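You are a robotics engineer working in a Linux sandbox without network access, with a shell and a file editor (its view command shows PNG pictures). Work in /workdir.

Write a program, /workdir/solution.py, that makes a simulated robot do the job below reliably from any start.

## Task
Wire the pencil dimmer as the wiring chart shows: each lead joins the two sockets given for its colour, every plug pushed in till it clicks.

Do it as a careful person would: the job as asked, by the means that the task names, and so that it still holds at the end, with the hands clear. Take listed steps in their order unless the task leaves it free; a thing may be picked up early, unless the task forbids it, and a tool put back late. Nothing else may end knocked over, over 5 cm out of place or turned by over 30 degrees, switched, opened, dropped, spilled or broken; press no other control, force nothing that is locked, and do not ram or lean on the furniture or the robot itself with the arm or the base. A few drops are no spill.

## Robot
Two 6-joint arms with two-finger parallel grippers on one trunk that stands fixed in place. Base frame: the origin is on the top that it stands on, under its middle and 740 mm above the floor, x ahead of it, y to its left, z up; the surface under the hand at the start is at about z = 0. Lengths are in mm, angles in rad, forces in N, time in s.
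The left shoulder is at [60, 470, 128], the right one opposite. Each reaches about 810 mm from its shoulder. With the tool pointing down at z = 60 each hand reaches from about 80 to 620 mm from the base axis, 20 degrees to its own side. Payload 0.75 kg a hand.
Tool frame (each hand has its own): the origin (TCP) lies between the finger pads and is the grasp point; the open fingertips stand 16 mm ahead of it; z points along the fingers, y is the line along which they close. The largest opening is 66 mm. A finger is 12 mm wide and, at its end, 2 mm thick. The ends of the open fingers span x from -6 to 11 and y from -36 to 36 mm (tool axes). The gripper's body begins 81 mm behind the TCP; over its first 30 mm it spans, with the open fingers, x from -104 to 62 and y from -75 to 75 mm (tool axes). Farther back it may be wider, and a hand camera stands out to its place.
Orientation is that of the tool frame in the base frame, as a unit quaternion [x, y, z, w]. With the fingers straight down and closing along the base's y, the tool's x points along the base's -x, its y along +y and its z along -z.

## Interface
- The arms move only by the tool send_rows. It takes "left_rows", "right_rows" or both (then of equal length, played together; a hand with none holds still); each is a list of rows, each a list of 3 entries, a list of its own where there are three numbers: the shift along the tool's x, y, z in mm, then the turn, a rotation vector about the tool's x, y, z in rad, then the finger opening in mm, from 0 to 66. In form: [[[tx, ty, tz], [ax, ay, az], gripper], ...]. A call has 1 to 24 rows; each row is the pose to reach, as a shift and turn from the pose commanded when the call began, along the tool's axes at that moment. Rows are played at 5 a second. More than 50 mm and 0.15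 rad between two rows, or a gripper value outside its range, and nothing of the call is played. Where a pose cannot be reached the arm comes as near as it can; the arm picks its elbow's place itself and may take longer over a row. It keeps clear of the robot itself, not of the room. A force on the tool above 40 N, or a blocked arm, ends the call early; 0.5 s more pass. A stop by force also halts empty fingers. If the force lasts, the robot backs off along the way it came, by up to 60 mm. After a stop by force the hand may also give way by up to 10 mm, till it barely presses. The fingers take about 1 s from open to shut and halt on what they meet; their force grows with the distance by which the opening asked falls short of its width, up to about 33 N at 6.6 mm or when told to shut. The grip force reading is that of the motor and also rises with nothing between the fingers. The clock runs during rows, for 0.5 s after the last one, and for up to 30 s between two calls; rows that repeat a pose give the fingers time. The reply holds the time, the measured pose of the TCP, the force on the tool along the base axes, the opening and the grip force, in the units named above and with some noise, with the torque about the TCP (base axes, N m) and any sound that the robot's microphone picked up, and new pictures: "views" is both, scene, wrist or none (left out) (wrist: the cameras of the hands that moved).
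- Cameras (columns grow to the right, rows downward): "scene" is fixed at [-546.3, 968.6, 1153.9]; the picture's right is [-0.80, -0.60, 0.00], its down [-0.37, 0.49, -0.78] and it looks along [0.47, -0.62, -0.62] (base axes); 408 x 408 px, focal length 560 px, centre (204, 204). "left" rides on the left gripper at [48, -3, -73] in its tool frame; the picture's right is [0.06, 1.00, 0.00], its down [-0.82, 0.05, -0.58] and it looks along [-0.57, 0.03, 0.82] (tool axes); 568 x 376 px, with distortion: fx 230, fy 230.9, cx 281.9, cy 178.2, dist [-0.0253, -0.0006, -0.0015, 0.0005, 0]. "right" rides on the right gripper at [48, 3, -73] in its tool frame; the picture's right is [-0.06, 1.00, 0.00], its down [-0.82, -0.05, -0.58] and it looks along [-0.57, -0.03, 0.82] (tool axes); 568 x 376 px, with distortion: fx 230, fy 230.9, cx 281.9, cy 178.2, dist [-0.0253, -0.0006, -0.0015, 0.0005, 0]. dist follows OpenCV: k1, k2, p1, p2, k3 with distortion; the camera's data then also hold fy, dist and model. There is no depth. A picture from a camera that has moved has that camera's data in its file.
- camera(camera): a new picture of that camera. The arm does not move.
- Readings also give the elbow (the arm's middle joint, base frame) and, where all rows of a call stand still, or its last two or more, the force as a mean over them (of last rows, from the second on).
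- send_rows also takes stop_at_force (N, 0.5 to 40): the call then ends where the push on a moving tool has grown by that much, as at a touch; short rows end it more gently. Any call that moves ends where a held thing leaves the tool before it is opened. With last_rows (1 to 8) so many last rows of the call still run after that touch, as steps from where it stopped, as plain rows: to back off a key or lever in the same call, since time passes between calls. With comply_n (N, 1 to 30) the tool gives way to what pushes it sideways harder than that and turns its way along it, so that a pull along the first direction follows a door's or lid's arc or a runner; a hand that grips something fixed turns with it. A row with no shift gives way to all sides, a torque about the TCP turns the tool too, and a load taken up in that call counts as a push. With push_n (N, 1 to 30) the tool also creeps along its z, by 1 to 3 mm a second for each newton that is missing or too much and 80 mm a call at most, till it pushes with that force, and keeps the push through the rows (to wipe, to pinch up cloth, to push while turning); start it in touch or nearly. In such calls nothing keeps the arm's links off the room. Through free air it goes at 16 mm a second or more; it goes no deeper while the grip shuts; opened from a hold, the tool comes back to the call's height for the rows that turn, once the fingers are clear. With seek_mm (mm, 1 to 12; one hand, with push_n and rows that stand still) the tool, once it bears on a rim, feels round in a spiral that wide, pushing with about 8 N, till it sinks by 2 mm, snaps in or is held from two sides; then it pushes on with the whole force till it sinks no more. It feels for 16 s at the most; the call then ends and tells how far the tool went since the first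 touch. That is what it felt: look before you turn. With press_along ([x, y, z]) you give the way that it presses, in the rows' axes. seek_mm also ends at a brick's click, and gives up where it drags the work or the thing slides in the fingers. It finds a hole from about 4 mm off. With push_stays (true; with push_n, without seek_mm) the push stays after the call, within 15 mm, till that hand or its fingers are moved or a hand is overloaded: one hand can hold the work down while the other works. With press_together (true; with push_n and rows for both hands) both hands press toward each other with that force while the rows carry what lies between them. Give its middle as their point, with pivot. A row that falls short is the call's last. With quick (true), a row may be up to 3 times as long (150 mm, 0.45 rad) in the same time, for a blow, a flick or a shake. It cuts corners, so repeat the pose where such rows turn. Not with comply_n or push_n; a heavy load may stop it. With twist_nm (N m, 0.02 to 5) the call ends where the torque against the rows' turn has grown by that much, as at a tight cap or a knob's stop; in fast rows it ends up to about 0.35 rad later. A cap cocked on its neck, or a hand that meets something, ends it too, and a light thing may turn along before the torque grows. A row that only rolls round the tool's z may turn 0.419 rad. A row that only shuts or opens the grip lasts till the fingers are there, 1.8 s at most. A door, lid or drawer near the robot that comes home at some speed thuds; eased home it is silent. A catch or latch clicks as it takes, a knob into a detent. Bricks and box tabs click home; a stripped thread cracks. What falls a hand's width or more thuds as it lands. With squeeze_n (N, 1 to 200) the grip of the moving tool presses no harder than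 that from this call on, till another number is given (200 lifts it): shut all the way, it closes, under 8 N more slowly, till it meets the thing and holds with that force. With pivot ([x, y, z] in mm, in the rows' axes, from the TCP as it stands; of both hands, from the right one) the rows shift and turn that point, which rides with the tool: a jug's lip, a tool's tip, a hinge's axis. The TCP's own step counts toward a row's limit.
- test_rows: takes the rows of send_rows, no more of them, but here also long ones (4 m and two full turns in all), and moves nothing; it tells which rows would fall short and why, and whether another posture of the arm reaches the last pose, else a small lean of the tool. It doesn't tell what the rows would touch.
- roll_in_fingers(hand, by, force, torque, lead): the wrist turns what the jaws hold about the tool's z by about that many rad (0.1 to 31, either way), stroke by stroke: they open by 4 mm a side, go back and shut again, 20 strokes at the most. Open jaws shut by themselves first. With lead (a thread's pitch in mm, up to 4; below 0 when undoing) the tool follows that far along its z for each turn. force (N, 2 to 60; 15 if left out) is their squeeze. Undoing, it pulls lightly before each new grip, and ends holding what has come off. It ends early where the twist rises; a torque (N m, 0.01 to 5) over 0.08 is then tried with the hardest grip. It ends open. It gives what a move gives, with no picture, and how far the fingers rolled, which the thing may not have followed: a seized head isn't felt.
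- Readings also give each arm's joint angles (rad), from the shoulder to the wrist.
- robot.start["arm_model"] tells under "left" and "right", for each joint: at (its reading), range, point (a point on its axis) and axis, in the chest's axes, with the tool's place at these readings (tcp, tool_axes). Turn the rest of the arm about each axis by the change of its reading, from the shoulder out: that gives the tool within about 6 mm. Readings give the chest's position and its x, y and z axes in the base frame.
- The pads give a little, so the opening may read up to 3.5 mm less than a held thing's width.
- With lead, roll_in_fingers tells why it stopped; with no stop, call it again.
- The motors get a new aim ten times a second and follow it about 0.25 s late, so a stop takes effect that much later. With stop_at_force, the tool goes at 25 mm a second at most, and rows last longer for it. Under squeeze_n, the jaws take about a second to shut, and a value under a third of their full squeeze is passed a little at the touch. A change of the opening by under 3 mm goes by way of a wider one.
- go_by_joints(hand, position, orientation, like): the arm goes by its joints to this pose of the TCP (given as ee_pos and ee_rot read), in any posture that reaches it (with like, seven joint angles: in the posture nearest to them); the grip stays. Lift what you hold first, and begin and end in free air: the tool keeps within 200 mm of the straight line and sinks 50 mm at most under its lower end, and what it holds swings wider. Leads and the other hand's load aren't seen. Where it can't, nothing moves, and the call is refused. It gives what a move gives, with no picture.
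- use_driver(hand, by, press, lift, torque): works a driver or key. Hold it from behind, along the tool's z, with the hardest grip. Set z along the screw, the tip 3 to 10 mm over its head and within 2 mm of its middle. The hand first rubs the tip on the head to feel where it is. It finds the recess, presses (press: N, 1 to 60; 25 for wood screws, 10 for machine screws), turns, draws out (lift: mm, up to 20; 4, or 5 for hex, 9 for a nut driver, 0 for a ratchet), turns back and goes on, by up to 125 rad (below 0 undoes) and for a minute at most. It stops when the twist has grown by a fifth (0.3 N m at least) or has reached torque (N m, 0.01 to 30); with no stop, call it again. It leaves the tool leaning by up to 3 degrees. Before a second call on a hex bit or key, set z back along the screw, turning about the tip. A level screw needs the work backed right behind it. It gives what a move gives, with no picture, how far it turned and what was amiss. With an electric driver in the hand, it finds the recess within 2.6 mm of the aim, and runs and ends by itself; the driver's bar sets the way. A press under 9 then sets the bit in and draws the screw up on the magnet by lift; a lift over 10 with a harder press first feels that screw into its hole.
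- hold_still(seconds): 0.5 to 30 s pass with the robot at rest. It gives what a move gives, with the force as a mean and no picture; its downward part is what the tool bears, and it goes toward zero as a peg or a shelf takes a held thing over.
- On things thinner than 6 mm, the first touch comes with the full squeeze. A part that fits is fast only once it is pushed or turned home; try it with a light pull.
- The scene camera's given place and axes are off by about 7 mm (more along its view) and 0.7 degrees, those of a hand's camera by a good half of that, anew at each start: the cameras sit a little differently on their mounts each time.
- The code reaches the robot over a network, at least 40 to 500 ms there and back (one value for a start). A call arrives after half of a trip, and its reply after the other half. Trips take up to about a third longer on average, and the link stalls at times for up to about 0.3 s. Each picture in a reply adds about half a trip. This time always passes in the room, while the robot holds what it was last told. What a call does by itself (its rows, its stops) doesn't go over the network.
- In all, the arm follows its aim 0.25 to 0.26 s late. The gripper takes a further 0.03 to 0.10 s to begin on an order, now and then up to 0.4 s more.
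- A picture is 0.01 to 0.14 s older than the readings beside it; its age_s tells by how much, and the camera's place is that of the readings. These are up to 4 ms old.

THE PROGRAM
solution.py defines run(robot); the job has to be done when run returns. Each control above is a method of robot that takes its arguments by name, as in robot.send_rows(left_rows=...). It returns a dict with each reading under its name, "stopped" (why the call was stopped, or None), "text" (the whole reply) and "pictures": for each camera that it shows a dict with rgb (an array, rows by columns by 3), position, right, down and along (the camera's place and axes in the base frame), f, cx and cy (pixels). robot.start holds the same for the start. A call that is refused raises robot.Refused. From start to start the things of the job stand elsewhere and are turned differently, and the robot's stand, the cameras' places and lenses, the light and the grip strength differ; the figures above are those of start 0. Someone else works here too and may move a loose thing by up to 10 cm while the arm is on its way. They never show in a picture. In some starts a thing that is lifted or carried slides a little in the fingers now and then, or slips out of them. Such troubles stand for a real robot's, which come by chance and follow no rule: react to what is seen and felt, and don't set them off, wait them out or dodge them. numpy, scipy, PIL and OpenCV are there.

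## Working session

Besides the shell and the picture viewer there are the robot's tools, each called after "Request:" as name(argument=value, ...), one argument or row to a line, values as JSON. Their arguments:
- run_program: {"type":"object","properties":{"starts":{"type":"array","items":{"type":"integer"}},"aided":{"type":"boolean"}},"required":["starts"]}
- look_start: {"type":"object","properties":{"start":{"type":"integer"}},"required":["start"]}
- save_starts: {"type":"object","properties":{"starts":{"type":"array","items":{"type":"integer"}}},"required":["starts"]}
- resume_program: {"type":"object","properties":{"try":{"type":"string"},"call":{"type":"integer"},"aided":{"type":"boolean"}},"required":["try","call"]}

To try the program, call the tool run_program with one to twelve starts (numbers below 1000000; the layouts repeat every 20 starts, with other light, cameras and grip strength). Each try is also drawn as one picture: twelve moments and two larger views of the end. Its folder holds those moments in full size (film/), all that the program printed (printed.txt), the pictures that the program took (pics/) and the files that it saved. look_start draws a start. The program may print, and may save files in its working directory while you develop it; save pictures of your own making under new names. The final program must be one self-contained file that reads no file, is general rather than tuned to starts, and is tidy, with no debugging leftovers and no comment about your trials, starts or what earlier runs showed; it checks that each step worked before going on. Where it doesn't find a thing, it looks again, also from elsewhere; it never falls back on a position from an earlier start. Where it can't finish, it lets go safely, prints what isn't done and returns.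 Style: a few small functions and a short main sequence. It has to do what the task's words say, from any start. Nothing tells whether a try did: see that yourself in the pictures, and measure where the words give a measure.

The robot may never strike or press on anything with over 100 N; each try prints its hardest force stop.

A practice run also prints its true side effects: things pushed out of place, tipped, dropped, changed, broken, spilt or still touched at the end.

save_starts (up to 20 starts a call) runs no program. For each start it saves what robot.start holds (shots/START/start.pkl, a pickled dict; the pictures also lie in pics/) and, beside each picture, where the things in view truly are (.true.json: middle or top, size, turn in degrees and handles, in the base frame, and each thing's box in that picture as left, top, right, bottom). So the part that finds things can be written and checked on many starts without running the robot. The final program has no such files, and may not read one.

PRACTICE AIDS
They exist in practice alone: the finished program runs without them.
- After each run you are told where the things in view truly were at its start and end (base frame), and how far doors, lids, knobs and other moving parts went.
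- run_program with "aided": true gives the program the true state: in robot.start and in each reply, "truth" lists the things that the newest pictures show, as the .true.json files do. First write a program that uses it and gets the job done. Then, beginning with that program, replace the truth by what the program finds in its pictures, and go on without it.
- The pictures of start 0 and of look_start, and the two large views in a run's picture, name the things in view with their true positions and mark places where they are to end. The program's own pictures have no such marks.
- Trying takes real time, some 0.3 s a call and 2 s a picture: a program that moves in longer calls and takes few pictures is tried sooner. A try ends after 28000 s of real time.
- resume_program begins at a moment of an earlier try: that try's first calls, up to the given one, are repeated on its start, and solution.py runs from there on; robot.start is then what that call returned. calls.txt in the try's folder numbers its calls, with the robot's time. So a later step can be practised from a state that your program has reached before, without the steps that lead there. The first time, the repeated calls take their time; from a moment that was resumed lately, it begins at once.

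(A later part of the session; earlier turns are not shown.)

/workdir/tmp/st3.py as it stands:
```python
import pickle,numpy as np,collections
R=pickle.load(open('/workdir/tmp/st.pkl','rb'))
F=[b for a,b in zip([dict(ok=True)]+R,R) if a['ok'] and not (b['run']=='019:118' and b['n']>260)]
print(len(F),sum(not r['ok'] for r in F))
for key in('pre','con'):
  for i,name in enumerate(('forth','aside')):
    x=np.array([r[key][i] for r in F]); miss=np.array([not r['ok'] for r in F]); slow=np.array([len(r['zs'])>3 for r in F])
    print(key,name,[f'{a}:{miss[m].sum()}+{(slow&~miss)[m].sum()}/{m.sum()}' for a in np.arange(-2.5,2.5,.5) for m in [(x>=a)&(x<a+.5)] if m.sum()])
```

Request:
run_program(
  starts=[203,204,208,209,210,212,214,215,205,206,211,218],
)

```text
start 203: the program ran to its end; ended at 824 s after 589 calls; force stops 0; side effects: none; picture: runs/025_start203/film.png
truly, at the start (base frame, mm): red patch lead middle [240.0, 239.0, 15.0]; red banana plug middle [217.0, 146.0, 18.0], turned 177.0 degrees; red banana plug middle [259.0, 145.0, 18.0], turned 177.0 degrees; yellow patch lead middle [228.0, -430.0, 15.0]; yellow banana plug middle [209.0, -337.0, 18.0], turned 177.0 degrees; yellow banana plug middle [251.0, -338.0, 18.0], turned 177.0 degrees; green patch lead middle [338.0, 237.0, 15.0]; green banana plug middle [315.0, 144.0, 18.0], turned 177.0 degrees; green banana plug middle [357.0, 144.0, 18.0], turned 177.0 degrees; blue patch lead middle [326.0, -432.0, 15.0]; blue banana plug middle [307.0, -339.0, 18.0], turned 177.0 degrees; blue banana plug middle [349.0, -339.0, 18.0], turned 177.0 degrees; orange patch lead middle [435.0, 235.0, 15.0]; orange banana plug middle [413.0, 143.0, 18.0], turned 177.0 degrees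; orange banana plug middle [455.0, 142.0, 18.0], turned 177.0 degrees; black patch lead middle [424.0, -434.0, 15.0]
truly, at the end (base frame, mm): red patch lead middle [369.0, 68.0, 72.0]; red banana plug middle [302.0, 53.0, 46.0], turned 133.0 degrees; red banana plug middle [366.0, 52.0, 46.0], turned -156.0 degrees; yellow patch lead middle [341.0, -78.0, 85.0]; yellow banana plug middle [301.0, -7.0, 46.0], turned 144.0 degrees; yellow banana plug middle [299.0, -127.0, 46.0], turned 0.0 degrees; green patch lead middle [328.0, -126.0, 68.0]; green banana plug middle [300.0, -67.0, 46.0], turned 179.0 degrees; green banana plug middle [298.0, -187.0, 46.0], turned -13.0 degrees; blue patch lead middle [364.0, -261.0, 77.0]; blue banana plug middle [297.0, -247.0, 46.0], turned 4.0 degrees; blue banana plug middle [361.0, -248.0, 47.0], turned -37.0 degrees; orange patch lead middle [401.0, -125.0, 65.0]; orange banana plug middle [364.0, -68.0, 46.0], turned 149.0 degrees; orange banana plug middle [362.0, -188.0, 46.0], turned -14.0 degrees; black patch lead middle [388.0, -91.0, 76.0]

start 204: the program ran to its end; ended at 788 s after 558 calls; force stops 0; side effects: none; picture: runs/025_start204/film.png
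truly, at the start (base frame, mm): red patch lead middle [237.0, 240.0, 15.0]; red banana plug middle [216.0, 146.0, 18.0], turned 178.0 degrees; red banana plug middle [258.0, 146.0, 18.0], turned 178.0 degrees; yellow patch lead middle [237.0, -430.0, 15.0]; yellow banana plug middle [258.0, -336.0, 18.0], turned 178.0 degrees; green patch lead middle [335.0, 240.0, 15.0]; green banana plug middle [314.0, 146.0, 18.0], turned 178.0 degrees; green banana plug middle [356.0, 146.0, 18.0], turned 178.0 degrees; blue patch lead middle [335.0, -430.0, 15.0]; blue banana plug middle [314.0, -336.0, 18.0], turned 178.0 degrees; blue banana plug middle [356.0, -336.0, 18.0], turned 178.0 degrees; orange patch lead middle [433.0, 240.0, 15.0]; orange banana plug middle [412.0, 146.0, 18.0], turned 178.0 degrees; orange banana plug middle [454.0, 146.0, 18.0], turned 178.0 degrees; black patch lead middle [433.0, -430.0, 15.0]; black banana plug middle [412.0, -336.0, 18.0], turned 178.0 degrees
truly, at the end (base frame, mm): red patch lead middle [373.0, 62.0, 74.0]; red banana plug middle [303.0, 55.0, 46.0], turned 135.0 degrees; red banana plug middle [367.0, 54.0, 46.0], turned -164.0 degrees; yellow patch lead middle [344.0, -76.0, 86.0]; yellow banana plug middle [303.0, -5.0, 46.0], turned 142.0 degrees; yellow banana plug middle [303.0, -125.0, 47.0], turned 0.0 degrees; green patch lead middle [329.0, -123.0, 68.0]; green banana plug middle [303.0, -65.0, 46.0], turned 180.0 degrees; green banana plug middle [303.0, -185.0, 46.0], turned -8.0 degrees; blue patch lead middle [367.0, -264.0, 78.0]; blue banana plug middle [303.0, -245.0, 46.0], turned 11.0 degrees; blue banana plug middle [367.0, -245.0, 46.0], turned -60.0 degrees; orange patch lead middle [405.0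, -121.0, 65.0]; orange banana plug middle [367.0, -65.0, 46.0], turned 150.0 degrees; orange banana plug middle [367.0, -185.0, 46.0], turned -11.0 degrees; black patch lead middle [391.0, -87.0, 76.0]

start 208: the program ran to its end; ended at 939 s after 577 calls; force stops 0; side effects: none; picture: runs/025_start208/film.png
truly, at the start (base frame, mm): red patch lead middle [237.0, 240.0, 15.0]; red banana plug middle [216.0, 147.0, 18.0], turned 178.0 degrees; red banana plug middle [258.0, 147.0, 18.0], turned 178.0 degrees; yellow patch lead middle [237.0, -429.0, 15.0]; yellow banana plug middle [216.0, -336.0, 18.0], turned 178.0 degrees; yellow banana plug middle [258.0, -336.0, 18.0], turned 178.0 degrees; green patch lead middle [335.0, 240.0, 15.0]; green banana plug middle [314.0, 147.0, 18.0], turned 178.0 degrees; green banana plug middle [356.0, 147.0, 18.0], turned 178.0 degrees; blue patch lead middle [335.0, -430.0, 15.0]; blue banana plug middle [314.0, -336.0, 18.0], turned 178.0 degrees; blue banana plug middle [356.0, -336.0, 18.0], turned 178.0 degrees; orange patch lead middle [433.0, 240.0, 15.0]; orange banana plug middle [412.0, 147.0, 18.0], turned 178.0 degrees; orange banana plug middle [454.0, 147.0, 18.0], turned 178.0 degrees; black patch lead middle [433.0, -429.0, 15.0]
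truly, at the end (base frame, mm): red patch lead middle [372.0, 67.0, 78.0]; red banana plug middle [303.0, 55.0, 46.0], turned 134.0 degrees; red banana plug middle [367.0, 55.0, 46.0], turned -154.0 degrees; yellow patch lead middle [345.0, -74.0, 85.0]; yellow banana plug middle [303.0, -5.0, 46.0], turned 146.0 degrees; yellow banana plug middle [303.0, -125.0, 46.0], turned 1.0 degrees; green patch lead middle [330.0, -123.0, 68.0]; green banana plug middle [303.0, -65.0, 46.0], turned 180.0 degrees; green banana plug middle [302.0, -185.0, 46.0], turned -11.0 degrees; blue patch lead middle [371.0, -258.0, 77.0]; blue banana plug middle [302.0, -245.0, 46.0], turned 10.0 degrees; blue banana plug middle [366.0, -245.0, 46.0], turned -29.0 degrees; orange patch lead middle [404.0, -123.0, 65.0]; orange banana plug middle [367.0, -65.0, 46.0], turned 149.0 degrees; orange banana plug middle [366.0, -185.0, 46.0], turned -13.0 degrees; black patch lead middle [403.0, -74.0, 68.0]

start 209: the program ran to its end; ended at 803 s after 553 calls; force stops 0; side effects: none; picture: runs/025_start209/film.png
truly, at the start (base frame, mm): red patch lead middle [237.0, 240.0, 15.0]; red banana plug middle [216.0, 147.0, 18.0], turned 178.0 degrees; red banana plug middle [258.0, 147.0, 18.0], turned 178.0 degrees; yellow patch lead middle [237.0, -429.0, 15.0]; yellow banana plug middle [216.0, -336.0, 18.0], turned 178.0 degrees; yellow banana plug middle [258.0, -336.0, 18.0], turned 178.0 degrees; green patch lead middle [335.0, 240.0, 15.0]; green banana plug middle [314.0, 147.0, 18.0], turned 178.0 degrees; green banana plug middle [356.0, 147.0, 18.0], turned 178.0 degrees; blue patch lead middle [335.0, -430.0, 15.0]; blue banana plug middle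 [314.0, -336.0, 18.0], turned 178.0 degrees; blue banana plug middle [356.0, -336.0, 18.0], turned 178.0 degrees; orange patch lead middle [433.0, 240.0, 15.0]; orange banana plug middle [412.0, 147.0, 18.0], turned 178.0 degrees; orange banana plug middle [454.0, 147.0, 18.0], turned 178.0 degrees; black patch lead middle [433.0, -429.0, 15.0]
truly, at the end (base frame, mm): red patch lead middle [371.0, 67.0, 82.0]; red banana plug middle [367.0, 55.0, 46.0], turned -71.0 degrees; red banana plug middle [303.0, 55.0, 46.0], turned 134.0 degrees; yellow patch lead middle [344.0, -75.0, 86.0]; yellow banana plug middle [303.0, -5.0, 46.0], turned 147.0 degrees; yellow banana plug middle [303.0, -125.0, 46.0], turned 0.0 degrees; green patch lead middle [334.0, -124.0, 68.0]; green banana plug middle [303.0, -65.0, 46.0], turned 179.0 degrees; green banana plug middle [303.0, -185.0, 46.0], turned -14.0 degrees; blue patch lead middle [369.0, -259.0, 76.0]; blue banana plug middle [303.0, -245.0, 46.0], turned 5.0 degrees; blue banana plug middle [367.0, -245.0, 46.0], turned -52.0 degrees; orange patch lead middle [405.0, -122.0, 65.0]; orange banana plug middle [367.0, -65.0, 46.0], turned 149.0 degrees; orange banana plug middle [367.0, -185.0, 46.0], turned -14.0 degrees; black patch lead middle [393.0, -89.0, 82.0]

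start 210: the program ran to its end; ended at 778 s after 564 calls; force stops 0; side effects: none; picture: runs/025_start210/film.png
truly, at the start (base frame, mm): red patch lead middle [237.0, 240.0, 15.0]; red banana plug middle [216.0, 146.0, 18.0], turned 178.0 degrees; red banana plug middle [258.0, 146.0, 18.0], turned 178.0 degrees; yellow patch lead middle [237.0, -430.0, 15.0]; yellow banana plug middle [216.0, -336.0, 18.0], turned 178.0 degrees; yellow banana plug middle [258.0, -336.0, 18.0], turned 178.0 degrees; green patch lead middle [335.0, 240.0, 15.0]; green banana plug middle [314.0, 146.0, 18.0], turned 178.0 degrees; green banana plug middle [356.0, 146.0, 18.0], turned 178.0 degrees; blue patch lead middle [335.0, -430.0, 15.0]; blue banana plug middle [314.0, -336.0, 18.0], turned 178.0 degrees; blue banana plug middle [356.0, -336.0, 18.0], turned 178.0 degrees; orange patch lead middle [433.0, 240.0, 15.0]; orange banana plug middle [412.0, 146.0, 18.0], turned 178.0 degrees; orange banana plug middle [454.0, 146.0, 18.0], turned 178.0 degrees; black patch lead middle [433.0, -430.0, 15.0]
truly, at the end (base frame, mm): red patch lead middle [373.0, 67.0, 79.0]; red banana plug middle [303.0, 55.0, 46.0], turned 136.0 degrees; red banana plug middle [367.0, 55.0, 46.0], turned -158.0 degrees; yellow patch lead middle [344.0, -75.0, 86.0]; yellow banana plug middle [303.0, -5.0, 46.0], turned 149.0 degrees; yellow banana plug middle [303.0, -125.0, 46.0], turned 0.0 degrees; green patch lead middle [330.0, -121.0, 68.0]; green banana plug middle [303.0, -65.0, 46.0], turned 178.0 degrees; green banana plug middle [303.0, -185.0, 46.0], turned -1.0 degrees; blue patch lead middle [369.0, -260.0, 77.0]; blue banana plug middle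 [303.0, -245.0, 46.0], turned 5.0 degrees; blue banana plug middle [367.0, -245.0, 47.0], turned -49.0 degrees; orange patch lead middle [405.0, -122.0, 66.0]; orange banana plug middle [367.0, -65.0, 46.0], turned 149.0 degrees; orange banana plug middle [367.0, -185.0, 46.0], turned -14.0 degrees; black patch lead middle [394.0, -89.0, 82.0]

start 212: the program ran to its end; ended at 887 s after 547 calls; force stops 0; side effects: none; picture: runs/025_start212/film.png
truly, at the start (base frame, mm): red patch lead middle [237.0, 240.0, 15.0]; red banana plug middle [216.0, 146.0, 18.0], turned 178.0 degrees; red banana plug middle [258.0, 146.0, 18.0], turned 178.0 degrees; yellow patch lead middle [237.0, -430.0, 15.0]; yellow banana plug middle [216.0, -336.0, 18.0], turned 178.0 degrees; yellow banana plug middle [258.0, -336.0, 18.0], turned 178.0 degrees; green patch lead middle [335.0, 240.0, 15.0]; green banana plug middle [314.0, 146.0, 18.0], turned 178.0 degrees; green banana plug middle [356.0, 146.0, 18.0], turned 178.0 degrees; blue patch lead middle [335.0, -430.0, 15.0]; blue banana plug middle [314.0, -336.0, 18.0], turned 178.0 degrees; blue banana plug middle [356.0, -336.0, 18.0], turned 178.0 degrees; orange patch lead middle [433.0, 240.0, 15.0]; orange banana plug middle [412.0, 146.0, 18.0], turned 178.0 degrees; orange banana plug middle [454.0, 146.0, 18.0], turned 178.0 degrees; black patch lead middle [433.0, -430.0, 15.0]
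truly, at the end (base frame, mm): red patch lead middle [368.0, 50.0, 79.0]; red banana plug middle [303.0, 55.0, 46.0], turned 135.0 degrees; red banana plug middle [367.0, 55.0, 46.0], turned -165.0 degrees; yellow patch lead middle [345.0, -74.0, 85.0]; yellow banana plug middle [303.0, -5.0, 46.0], turned 148.0 degrees; yellow banana plug middle [303.0, -125.0, 46.0], turned 0.0 degrees; green patch lead middle [331.0, -123.0, 68.0]; green banana plug middle [303.0, -65.0, 46.0], turned -180.0 degrees; green banana plug middle [303.0, -185.0, 46.0], turned -12.0 degrees; blue patch lead middle [367.0, -244.0, 77.0]; blue banana plug middle [303.0, -245.0, 46.0], turned 9.0 degrees; blue banana plug middle [367.0, -246.0, 47.0], turned -7.0 degrees; orange patch lead middle [404.0, -121.0, 65.0]; orange banana plug middle [367.0, -65.0, 46.0], turned 149.0 degrees; orange banana plug middle [367.0, -185.0, 46.0], turned -12.0 degrees; black patch lead middle [403.0, -74.0, 68.0]

start 214: the program ran to its end; ended at 1137 s after 683 calls; force stops 0; side effects: none; picture: runs/025_start214/film.png
truly, at the start (base frame, mm): red patch lead middle [228.0, 238.0, 15.0]; red banana plug middle [207.0, 145.0, 18.0], turned 178.0 degrees; red banana plug middle [249.0, 145.0, 18.0], turned 178.0 degrees; yellow patch lead middle [226.0, -431.0, 15.0]; yellow banana plug middle [205.0, -338.0, 18.0], turned 178.0 degrees; yellow banana plug middle [247.0, -338.0, 18.0], turned 178.0 degrees; green patch lead middle [326.0, 238.0, 15.0]; green banana plug middle [305.0, 145.0, 18.0], turned 178.0 degrees; green banana plug middle [347.0, 144.0, 18.0], turned 178.0 degrees; blue patch lead middle [324.0, -432.0, 15.0]; blue banana plug middle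 [303.0, -338.0, 18.0], turned 178.0 degrees; blue banana plug middle [345.0, -339.0, 18.0], turned 178.0 degrees; orange patch lead middle [424.0, 237.0, 15.0]; orange banana plug middle [403.0, 144.0, 18.0], turned 178.0 degrees; orange banana plug middle [445.0, 144.0, 18.0], turned 178.0 degrees; black patch lead middle [422.0, -432.0, 15.0]
truly, at the end (base frame, mm): red patch lead middle [361.0, 67.0, 77.0]; red banana plug middle [357.0, 53.0, 46.0], turned -66.0 degrees; red banana plug middle [293.0, 53.0, 46.0], turned 134.0 degrees; yellow patch lead middle [334.0, -77.0, 85.0]; yellow banana plug middle [293.0, -7.0, 46.0], turned 147.0 degrees; yellow banana plug middle [293.0, -127.0, 46.0], turned 0.0 degrees; green patch lead middle [322.0, -126.0, 68.0]; green banana plug middle [293.0, -67.0, 46.0], turned 180.0 degrees; green banana plug middle [293.0, -187.0, 46.0], turned -14.0 degrees; blue patch lead middle [354.0, -268.0, 77.0]; blue banana plug middle [292.0, -247.0, 46.0], turned 9.0 degrees; blue banana plug middle [356.0, -247.0, 46.0], turned -80.0 degrees; orange patch lead middle [394.0, -124.0, 66.0]; orange banana plug middle [357.0, -67.0, 46.0], turned 149.0 degrees; orange banana plug middle [357.0, -187.0, 47.0], turned -15.0 degrees; black patch lead middle [384.0, -92.0, 81.0]

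start 215: the program ran to its end; ended at 757 s after 537 calls; force stops 0; side effects: none; picture: runs/025_start215/film.png
truly, at the start (base frame, mm): red patch lead middle [236.0, 236.0, 15.0]; red banana plug middle [215.0, 143.0, 18.0], turned 178.0 degrees; red banana plug middle [257.0, 143.0, 18.0], turned 178.0 degrees; yellow patch lead middle [233.0, -433.0, 15.0]; yellow banana plug middle [213.0, -340.0, 18.0], turned 178.0 degrees; yellow banana plug middle [255.0, -340.0, 18.0], turned 178.0 degrees; green patch lead middle [334.0, 236.0, 15.0]; green banana plug middle [313.0, 143.0, 18.0], turned 178.0 degrees; green banana plug middle [355.0, 143.0, 18.0], turned 178.0 degrees; blue patch lead middle [331.0, -434.0, 15.0]; blue banana plug middle [311.0, -340.0, 18.0], turned 178.0 degrees; blue banana plug middle [353.0, -340.0, 18.0], turned 178.0 degrees; orange patch lead middle [432.0, 235.0, 15.0]; orange banana plug middle [411.0, 142.0, 18.0], turned 178.0 degrees; orange banana plug middle [453.0, 142.0, 18.0], turned 178.0 degrees; black patch lead middle [429.0, -434.0, 15.0]
truly, at the end (base frame, mm): red patch lead middle [366.0, 43.0, 80.0]; red banana plug middle [301.0, 51.0, 46.0], turned 135.0 degrees; red banana plug middle [365.0, 51.0, 46.0], turned 160.0 degrees; yellow patch lead middle [342.0, -80.0, 86.0]; yellow banana plug middle [301.0, -9.0, 46.0], turned 145.0 degrees; yellow banana plug middle [300.0, -129.0, 46.0], turned 0.0 degrees; green patch lead middle [329.0, -127.0, 68.0]; green banana plug middle [300.0, -69.0, 46.0], turned 180.0 degrees; green banana plug middle [300.0, -189.0, 46.0], turned -12.0 degrees; blue patch lead middle [368.0, -260.0, 76.0]; blue banana plug middle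 [300.0, -249.0, 46.0], turned 9.0 degrees; blue banana plug middle [364.0, -249.0, 46.0], turned -29.0 degrees; orange patch lead middle [402.0, -126.0, 66.0]; orange banana plug middle [365.0, -69.0, 46.0], turned 149.0 degrees; orange banana plug middle [364.0, -189.0, 46.0], turned -11.0 degrees; black patch lead middle [390.0, -93.0, 82.0]

start 205: the program ran to its end; ended at 756 s after 530 calls; force stops 0; side effects: none; picture: runs/025_start205/film.png
truly, at the start (base frame, mm): red patch lead middle [237.0, 290.0, 15.0]; red banana plug middle [216.0, 197.0, 18.0], turned 178.0 degrees; red banana plug middle [258.0, 197.0, 18.0], turned 178.0 degrees; yellow patch lead middle [237.0, -379.0, 15.0]; yellow banana plug middle [216.0, -286.0, 18.0], turned 178.0 degrees; yellow banana plug middle [258.0, -286.0, 18.0], turned 178.0 degrees; green patch lead middle [335.0, 290.0, 15.0]; green banana plug middle [314.0, 197.0, 18.0], turned 178.0 degrees; green banana plug middle [356.0, 197.0, 18.0], turned 178.0 degrees; blue patch lead middle [335.0, -380.0, 15.0]; blue banana plug middle [314.0, -286.0, 18.0], turned 178.0 degrees; blue banana plug middle [356.0, -286.0, 18.0], turned 178.0 degrees; orange patch lead middle [433.0, 290.0, 15.0]; orange banana plug middle [412.0, 197.0, 18.0], turned 178.0 degrees; orange banana plug middle [454.0, 197.0, 18.0], turned 178.0 degrees; black patch lead middle [433.0, -379.0, 15.0]
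truly, at the end (base frame, mm): red patch lead middle [368.0, 100.0, 78.0]; red banana plug middle [303.0, 105.0, 46.0], turned 134.0 degrees; red banana plug middle [367.0, 105.0, 46.0], turned -170.0 degrees; yellow patch lead middle [345.0, -24.0, 85.0]; yellow banana plug middle [303.0, 45.0, 46.0], turned 146.0 degrees; yellow banana plug middle [303.0, -75.0, 46.0], turned 0.0 degrees; green patch lead middle [330.0, -72.0, 68.0]; green banana plug middle [303.0, -15.0, 46.0], turned 180.0 degrees; green banana plug middle [303.0, -135.0, 47.0], turned -4.0 degrees; blue patch lead middle [372.0, -206.0, 75.0]; blue banana plug middle [303.0, -195.0, 46.0], turned 10.0 degrees; blue banana plug middle [367.0, -195.0, 46.0], turned -26.0 degrees; orange patch lead middle [404.0, -71.0, 65.0]; orange banana plug middle [367.0, -15.0, 46.0], turned 149.0 degrees; orange banana plug middle [367.0, -135.0, 46.0], turned -2.0 degrees; black patch lead middle [403.0, -24.0, 68.0]

start 206: the program ran to its end; ended at 808 s after 593 calls; force stops 0; side effects: none; picture: runs/025_start206/film.png
truly, at the start (base frame, mm): red patch lead middle [237.0, 190.0, 15.0]; red banana plug middle [216.0, 96.0, 18.0], turned 178.0 degrees; red banana plug middle [258.0, 96.0, 18.0], turned 178.0 degrees; yellow patch lead middle [237.0, -480.0, 15.0]; yellow banana plug middle [216.0, -386.0, 18.0], turned 178.0 degrees; yellow banana plug middle [258.0, -386.0, 18.0], turned 178.0 degrees; green patch lead middle [335.0, 190.0, 15.0]; green banana plug middle [314.0, 96.0, 18.0], turned 178.0 degrees; green banana plug middle [356.0, 96.0, 18.0], turned 178.0 degrees; blue patch lead middle [335.0, -480.0, 15.0]; blue banana plug middle [314.0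, -386.0, 18.0], turned 178.0 degrees; blue banana plug middle [356.0, -386.0, 18.0], turned 178.0 degrees; orange patch lead middle [433.0, 190.0, 15.0]; orange banana plug middle [412.0, 96.0, 18.0], turned 178.0 degrees; orange banana plug middle [454.0, 96.0, 18.0], turned 178.0 degrees; black patch lead middle [433.0, -480.0, 15.0]
truly, at the end (base frame, mm): red patch lead middle [367.0, -2.0, 77.0]; red banana plug middle [303.0, 5.0, 46.0], turned 136.0 degrees; red banana plug middle [367.0, 5.0, 46.0], turned 179.0 degrees; yellow patch lead middle [344.0, -126.0, 85.0]; yellow banana plug middle [303.0, -55.0, 46.0], turned 138.0 degrees; yellow banana plug middle [303.0, -175.0, 46.0], turned 0.0 degrees; green patch lead middle [326.0, -182.0, 65.0]; green banana plug middle [303.0, -115.0, 46.0], turned 91.0 degrees; green banana plug middle [302.0, -235.0, 46.0], turned -22.0 degrees; blue patch lead middle [371.0, -304.0, 76.0]; blue banana plug middle [302.0, -295.0, 46.0], turned 0.0 degrees; blue banana plug middle [366.0, -295.0, 46.0], turned -15.0 degrees; orange patch lead middle [405.0, -173.0, 65.0]; orange banana plug middle [367.0, -115.0, 46.0], turned 150.0 degrees; orange banana plug middle [367.0, -235.0, 46.0], turned -18.0 degrees; black patch lead middle [393.0, -139.0, 82.0]

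start 211: the program ran to its end; ended at 801 s after 563 calls; force stops 0; side effects: none; picture: runs/025_start211/film.png
truly, at the start (base frame, mm): red patch lead middle [237.0, 190.0, 15.0]; red banana plug middle [258.0, 96.0, 18.0], turned 178.0 degrees; yellow patch lead middle [237.0, -480.0, 15.0]; yellow banana plug middle [258.0, -386.0, 18.0], turned 178.0 degrees; green patch lead middle [335.0, 190.0, 15.0]; green banana plug middle [314.0, 96.0, 18.0], turned 178.0 degrees; green banana plug middle [356.0, 96.0, 18.0], turned 178.0 degrees; blue patch lead middle [335.0, -480.0, 15.0]; blue banana plug middle [314.0, -386.0, 18.0], turned 178.0 degrees; blue banana plug middle [356.0, -386.0, 18.0], turned 178.0 degrees; orange patch lead middle [433.0, 190.0, 15.0]; orange banana plug middle [412.0, 96.0, 18.0], turned 178.0 degrees; orange banana plug middle [454.0, 96.0, 18.0], turned 178.0 degrees; black patch lead middle [433.0, -480.0, 15.0]; black banana plug middle [412.0, -386.0, 18.0], turned 178.0 degrees; dimmer panel middle [335.0, -145.0, 38.0], turned -90.0 degrees
truly, at the end (base frame, mm): red patch lead middle [373.0, 12.0, 78.0]; red banana plug middle [303.0, 5.0, 46.0], turned 136.0 degrees; red banana plug middle [367.0, 5.0, 46.0], turned -157.0 degrees; yellow patch lead middle [345.0, -123.0, 84.0]; yellow banana plug middle [303.0, -55.0, 46.0], turned 148.0 degrees; yellow banana plug middle [303.0, -175.0, 46.0], turned 0.0 degrees; green patch lead middle [326.0, -182.0, 65.0]; green banana plug middle [303.0, -115.0, 46.0], turned 96.0 degrees; green banana plug middle [303.0, -235.0, 46.0], turned -20.0 degrees; blue patch lead middle [372.0, -299.0, 73.0]; blue banana plug middle [303.0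, -295.0, 46.0], turned 0.0 degrees; blue banana plug middle [367.0, -295.0, 46.0], turned -2.0 degrees; orange patch lead middle [405.0, -169.0, 64.0]; orange banana plug middle [367.0, -115.0, 46.0], turned 149.0 degrees; orange banana plug middle [367.0, -235.0, 46.0], turned -19.0 degrees; black patch lead middle [396.0, -133.0, 75.0]

start 218: the program ran to its end; ended at 896 s after 567 calls; force stops 0; side effects: none; picture: runs/025_start218/film.png
truly, at the start (base frame, mm): red patch lead middle [237.0, 240.0, 15.0]; red banana plug middle [216.0, 147.0, 18.0], turned 178.0 degrees; red banana plug middle [258.0, 147.0, 18.0], turned 178.0 degrees; yellow patch lead middle [237.0, -429.0, 15.0]; yellow banana plug middle [216.0, -336.0, 18.0], turned 178.0 degrees; yellow banana plug middle [258.0, -336.0, 18.0], turned 178.0 degrees; green patch lead middle [335.0, 240.0, 15.0]; green banana plug middle [314.0, 147.0, 18.0], turned 178.0 degrees; green banana plug middle [356.0, 147.0, 18.0], turned 178.0 degrees; blue patch lead middle [335.0, -430.0, 15.0]; blue banana plug middle [314.0, -336.0, 18.0], turned 178.0 degrees; blue banana plug middle [356.0, -336.0, 18.0], turned 178.0 degrees; orange patch lead middle [433.0, 240.0, 15.0]; orange banana plug middle [412.0, 147.0, 18.0], turned 178.0 degrees; orange banana plug middle [454.0, 147.0, 18.0], turned 178.0 degrees; black patch lead middle [433.0, -429.0, 15.0]
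truly, at the end (base frame, mm): red patch lead middle [372.0, 65.0, 75.0]; red banana plug middle [303.0, 55.0, 46.0], turned 134.0 degrees; red banana plug middle [367.0, 55.0, 46.0], turned -154.0 degrees; yellow patch lead middle [343.0, -75.0, 86.0]; yellow banana plug middle [303.0, -5.0, 46.0], turned 146.0 degrees; yellow banana plug middle [303.0, -125.0, 46.0], turned 0.0 degrees; green patch lead middle [331.0, -123.0, 69.0]; green banana plug middle [303.0, -65.0, 46.0], turned 180.0 degrees; green banana plug middle [302.0, -185.0, 46.0], turned -13.0 degrees; blue patch lead middle [369.0, -260.0, 74.0]; blue banana plug middle [302.0, -245.0, 46.0], turned 9.0 degrees; blue banana plug middle [366.0, -245.0, 46.0], turned -48.0 degrees; orange patch lead middle [404.0, -122.0, 66.0]; orange banana plug middle [367.0, -65.0, 46.0], turned 149.0 degrees; orange banana plug middle [366.0, -185.0, 46.0], turned -14.0 degrees; black patch lead middle [393.0, -89.0, 82.0]
```

```bash
cd /workdir; python3 dev/sum.py 025 | sed 's/ SNAP/!/g' | cut -c1-260; python3 tmp/st.py 025; python3 tmp/st3.py
```

```text
025_start203 chart ok 
  orange: |26 .88 .87 .70 .86 1.03 |65 1.28 1.32 1.35 |82 1.28 e0p1! |101 1.31 e0p2! 
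  black: |132 .99 .93 .64 1.20 1.30 |145 1.07 1.37 1.32 |162 1.26 e0p1! |181 1.30 e0p2! 
  green: |204 1.18 1.17 .65 1.14 1.14 |217 .97 1.33 1.37 1.38 |236 1.16 e0p2! |256 1.25 e0p1! 
  yellow: |277 1.04 1.00 .67 1.09 1.23 |290 .96 1.17 1.20 |307 1.32 e0p2! |328 1.38 1.36 e1p1! 
  blue: |363 1.26 1.25 .71 1.30 1.32 |376 1.28 1.34 |396 1.31 e0p1! |416 1.25 1.22 1.17 |430 |432 1.20 e0p1! 
  red: |454 1.22 1.09 .66 1.14 1.10 |467 1.09 1.38 1.38 |489 1.37 e0p2! |518 1.35 1.33 1.27 |532 |534 1.16 1.30 **the plug has shifted in the fingers** |564 1.16 e0p1! 
  PRINT Not wired: nothing 
  cpu 120.725962481
025_start204 chart ok 
  orange: |26 .96 .87 .80 .89 1.14 |65 1.20 1.24 1.30 |82 1.40 e0p1! |103 1.26 e0p2! 
  black: |134 .98 .94 .66 1.18 1.30 |147 1.10 1.45 1.41 |164 1.34 e0p1! |184 1.23 e0p2! 
  green: |214 1.25 1.21 .76 1.16 1.26 |227 .97 1.28 1.31 |244 1.27 e0p2! |264 1.15 e0p1! 
  yellow: |285 .96 .86 .63 1.04 1.17 |298 1.20 1.24 1.30 |315 1.40 e0p1! |335 1.35 e0p1! 
  blue: |356 1.22 1.19 .68 1.25 1.26 |369 1.12 1.41 |389 1.26 e1p1! |411 1.18 1.11 1.14 |425 |427 1.14 1.19 e1p1! 
  red: |465 1.28 1.26 .70 1.18 1.18 |478 .99 1.31 1.32 |500 1.40 e0p2! |521 1.35 1.40 1.33 |535 |537 1.33 e0p2! 
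  PRINT Not wired: nothing 
  cpu 116.896801
025_start205 chart ok 
  orange: |26 .92 .85 .70 .85 1.13 |65 1.16 1.23 1.28 |82 1.28 e0p2! |111 1.24 e0p1! 
  black: |132 .84 .89 .63 1.15 1.26 |145 1.11 1.31 1.26 |162 1.31 e0p1! |181 1.24 e0p1! 
  green: |203 1.22 1.17 .69 1.14 1.21 |216 1.09 1.21 1.24 |233 1.27 e0p1! |252 1.16 e0p1! 
  yellow: |273 .97 .84 .64 1.03 1.14 |286 1.12 1.14 1.18 |303 1.36 e0p1! |323 1.32 e0p1! 
  blue: |344 1.17 1.17 .68 1.23 1.27 |357 1.27 1.30 |377 1.25 e0p1! |397 1.04 1.01 1.09 |411 |413 1.19 e0p1! 
  red: |437 1.24 1.20 .69 1.15 1.14 |450 1.07 1.29 1.39 |472 1.38 e0p1! |492 1.33 1.37 1.28 |506 |508 1.25 e0p2! 
  PRINT Not wired: nothing 
  cpu 114.041570066
025_start206 chart ok 
  orange: |26 .88 .83 .68 .85 1.10 |65 1.02 1.16 1.23 |82 1.32 e0p2! |105 1.22 e0p2! 
  black: |135 .81 .69 .63 1.09 1.24 |148 1.05 1.38 1.44 1.43 |167 1.30 e0p1! |187 1.26 e0p2! 
  green: |217 1.18 1.16 .67 1.16 1.19 |230 1.09 1.17 1.21 |247 1.29 e0p2! |270 1.21 e0p2! 
  yellow: |300 .97 .76 .58 1.01 1.14 |313 .93 1.18 1.23 |330 1.36 e0p2! |351 1.24 e0p2! 
  blue: |373 1.11 1.09 .66 1.20 1.28 |386 .99 1.32 |406 1.21 e0p2! |436 .95 .93 1.01 |450 |452 1.15 1.21 e1p3! 
  red: |501 1.24 1.21 .67 1.16 1.16 |514 1.05 1.22 |534 1.36 e0p2! |556 1.31 1.37 1.30 |570 |572 1.28 e0p1! 
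  PRINT Not wired: nothing 
  cpu 121.32230088200001
025_start208 chart ok 
  orange: |26 .87 .86 .70 .86 1.07 |65 1.29 1.33 1.37 |82 1.36 e1p2! |104 1.33 e0p2! 
  black: |134 1.08 1.05 .69 1.22 1.32 |147 1.14 1.32 1.31 |164 1.32 1.31 e1p1! |200 1.31 e0p2! 
  green: |222 1.19 1.15 .71 1.16 1.17 |235 1.19 1.32 1.35 |252 1.19 e1p2! |274 1.23 e0p1! 
  yellow: |295 1.01 .96 .63 1.06 1.20 |308 1.04 1.18 1.21 |325 1.35 e0p1! |345 1.38 e0p2! 
  blue: |367 1.25 1.25 .72 1.26 1.33 |380 1.24 1.36 |400 1.37 1.37 e1p2! |441 1.26 1.28 1.27 |455 |457 1.32 e0p1! 
  red: |479 1.27 1.25 .68 1.17 1.17 |492 .95 1.39 1.34 |514 1.34 e0p3! |537 1.33 1.34 1.30 |551 |553 1.32 e0p2! 
  PRINT Not wired: nothing 
  cpu 116.32556383400001
025_start209 chart ok 
  orange: |26 .83 .80 .65 .79 1.01 |65 1.29 1.32 1.36 |82 1.20 e0p2! |104 1.27 e0p2! 
  black: |128 .79 .76 .67 1.09 1.27 |141 .96 1.22 1.20 |158 1.25 e0p1! |178 1.30 e0p1! 
  green: |199 1.11 1.08 .63 1.07 1.14 |212 1.13 1.29 1.33 |229 1.13 e0p2! |250 1.21 e0p3! 
  yellow: |274 .99 .97 .67 1.07 1.16 |287 .80 1.00 1.10 1.11 |306 1.26 e0p2! |327 1.31 e0p1! 
  blue: |348 1.23 1.18 .71 1.28 1.32 |361 1.06 1.13 |381 1.30 1.30 e1p1! |415 1.11 1.09 1.12 |429 |431 1.17 e0p2! 
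  red: |453 1.15 .93 .63 1.11 1.12 |466 1.13 1.28 |486 1.26 e0p5! |515 1.25 1.29 1.25 |529 |531 1.15 e0p2! 
  PRINT Not wired: nothing 
  cpu 113.187454137
025_start210 chart ok 
  orange: |26 .91 .84 .73 .85 1.11 |65 1.18 1.25 1.29 |82 1.31 e0p2! |103 1.28 e0p3! 
  black: |134 .90 .87 .67 1.16 1.29 |147 1.14 1.35 1.32 |164 1.31 e0p1! |183 1.27 e0p2! 
  green: |207 1.19 1.17 .69 1.11 1.22 |220 1.18 1.27 1.29 |237 1.26 e0p2! |257 1.15 e0p2! 
  yellow: |279 1.03 .95 .65 1.04 1.19 |292 1.22 1.29 1.29 |309 1.36 e0p1! |329 1.32 e0p2! 
  blue: |351 1.21 1.21 .69 1.26 1.28 |364 1.22 1.42 |384 1.28 e0p2! |415 1.20 1.11 1.13 |429 |431 1.16 1.16 e1p1! 
  red: |469 1.24 1.24 .71 1.19 1.17 |482 .92 1.31 1.32 |504 1.35 e0p1! |524 1.33 1.40 1.37 |538 |540 1.23 e0p2! 
  PRINT Not wired: nothing 
  cpu 116.254156612
025_start211 chart ok 
  orange: |26 .79 .81 .66 .76 1.01 |65 1.24 1.29 1.33 |82 1.22 e0p1! |102 1.29 e0p2! 
  black: |133 .92 .90 .68 1.20 1.32 |146 1.15 1.31 1.31 |163 1.21 e0p1! |183 1.29 e0p2! 
  green: |205 1.11 1.08 .64 1.05 1.12 |218 1.11 1.29 1.33 |235 1.09 e0p1! |255 1.22 e0p1! 
  yellow: |277 1.05 .96 .64 1.10 1.21 |290 .97 1.09 1.13 |307 1.25 e0p2! |328 1.36 e0p2! 
  blue: |350 1.30 1.24 .71 1.26 1.32 |363 .85 1.16 1.26 |385 1.27 e0p4! |409 1.21 1.16 1.21 |423 |425 1.25 1.25 e1p2! 
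  red: |472 1.14 1.12 .62 1.10 1.06 |485 1.14 1.28 |505 1.24 e0p2! |526 1.23 1.25 1.17 |540 |542 1.14 e0p2! 
  PRINT Not wired: nothing 
  cpu 118.547172344
025_start212 chart ok 
  orange: |26 .88 .83 .73 .86 1.07 |65 1.21 1.28 1.32 |82 1.30 e0p2! |103 1.26 e0p1! 
  black: |124 .89 .83 .62 1.16 1.31 |137 1.19 1.36 1.34 |154 1.30 e0p2! |174 1.25 e0p1! 
  green: |195 1.18 1.15 .66 1.14 1.17 |208 1.21 1.28 1.32 |225 1.20 e0p2! |247 1.18 e0p2! 
  yellow: |271 1.05 .94 .64 1.08 1.20 |284 1.12 1.20 1.20 |301 1.36 e0p2! |330 1.34 e0p1! 
  blue: |352 1.23 1.22 .70 1.26 1.34 |365 1.20 1.32 |385 1.29 e0p1! |405 1.13 1.11 1.10 |419 |421 1.28 e0p4! 
  red: |452 1.23 1.20 .66 1.17 1.20 |465 1.18 1.37 1.34 |487 1.33 e0p1! |507 1.27 1.36 1.28 |521 |523 1.27 e0p1! 
  PRINT Not wired: nothing 
  cpu 118.22038505200001
025_start214 chart ok 
  orange: |26 .94 .87 .73 .91 1.13 |65 1.20 1.26 1.30 |82 1.33 e0p2! |103 1.32 e0p2! 
  black: |127 .86 .81 .65 1.15 1.30 |140 1.29 1.39 1.35 |157 1.32 e0p2! |178 1.25 1.20 1.21 1.23 e3p1! 
  green: |241 1.24 1.21 .69 1.17 1.21 |254 1.16 1.27 1.30 |271 1.20 1.31 1.28 e2p2! |320 1.13 e0p2! 
  yellow: |342 1.00 .95 .64 1.03 1.15 |355 1.21 1.25 1.26 |372 1.40 e0p1! |393 1.25 e0p1! 
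  blue: |414 1.20 1.18 .69 1.23 1.31 |427 1.39 1.40 |447 1.29 e0p1! |467 1.16 1.13 1.13 |481 |483 1.22 1.22 1.21 1.26 **the plug has shifted in the fingers** |544 1.24 e0p1! 
  red: |565 1.26 1.00 .67 1.19 1.21 |604 1.13 1.25 |624 1.35 e0p1! |643 1.45 1.41 1.32 |657 |659 1.27 e0p3! 
  PRINT Not wired: nothing 
  cpu 124.678998017
025_start215 chart ok 
  orange: |26 .88 .84 .71 .84 1.08 |65 1.23 1.29 1.34 |82 1.33 e0p1! |102 1.30 e0p3! 
  black: |133 .87 .83 .68 1.20 1.31 |146 1.07 1.37 1.32 |163 1.28 e0p2! |184 1.31 e0p1! 
  green: |205 1.21 1.19 .71 1.12 1.19 |218 1.12 1.33 1.36 |235 1.25 e0p2! |255 1.18 e0p2! 
  yellow: |277 1.03 .98 .66 1.07 1.23 |290 .94 1.21 1.26 1.27 |309 1.33 e0p1! |329 1.35 e0p2! 
  blue: |352 1.24 1.24 .72 1.28 1.32 |365 1.05 1.33 |385 1.28 e1p1! |406 1.27 1.20 1.22 |420 |422 1.24 e0p1! 
  red: |444 1.25 1.17 .61 1.16 1.15 |457 .95 1.37 1.33 |479 1.36 e0p1! |499 1.29 1.38 1.33 |513 |515 1.27 e0p1! 
  PRINT Not wired: nothing 
  cpu 117.164955951
025_start218 chart ok 
  orange: |26 .92 .88 .73 .91 1.13 |65 1.26 1.29 1.32 |82 1.33 e0p2! |105 1.28 1.28 e1p5! 
  black: |149 1.03 .98 .72 1.19 1.34 |162 1.16 1.34 1.32 |179 1.30 e0p1! |199 1.24 e0p1! 
  green: |220 1.23 1.20 .68 1.16 1.24 |233 1.32 1.37 1.39 |250 1.23 e0p1! |269 1.20 e0p2! 
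  yellow: |291 1.01 .96 .64 1.05 1.19 |304 1.02 1.07 1.14 |321 1.35 e0p2! |343 1.27 e0p1! 
  blue: |365 1.27 1.26 .70 1.25 1.30 |378 1.27 1.35 |398 1.32 e0p2! |427 1.26 1.27 1.25 |441 |443 1.19 e0p2! 
  red: |468 1.27 1.25 .65 1.19 1.21 |481 1.28 1.40 |501 1.33 e0p2! |522 1.34 1.33 1.28 |536 |538 1.24 e0p5! 
  PRINT Not wired: nothing 
  cpu 119.63619281
141 13
pre forth ['-2.0:0+0/1', '-1.5:3+0/18', '-1.0:5+1/47', '-0.5:1+3/51', '0.0:3+0/23', '0.5:1+0/1']
pre aside ['-1.0:1+0/22', '-0.5:5+3/57', '0.0:5+1/42', '0.5:0+0/16', '1.0:1+0/2', '1.5:0+0/1', '2.0:1+0/1']
con forth ['-2.5:0+0/1', '-2.0:0+0/2', '-1.5:1+1/16', '-1.0:1+2/39', '-0.5:2+1/46', '0.0:3+0/21', '0.5:4+0/12', '1.0:1+0/1', '1.5:1+0/3']
con aside ['-2.5:1+0/2', '-2.0:2+0/4', '-1.5:1+0/5', '-1.0:1+2/23', '-0.5:1+0/38', '0.0:1+1/37', '0.5:2+1/23', '1.0:2+0/5', '1.5:0+0/2', '2.0:2+0/2']
```

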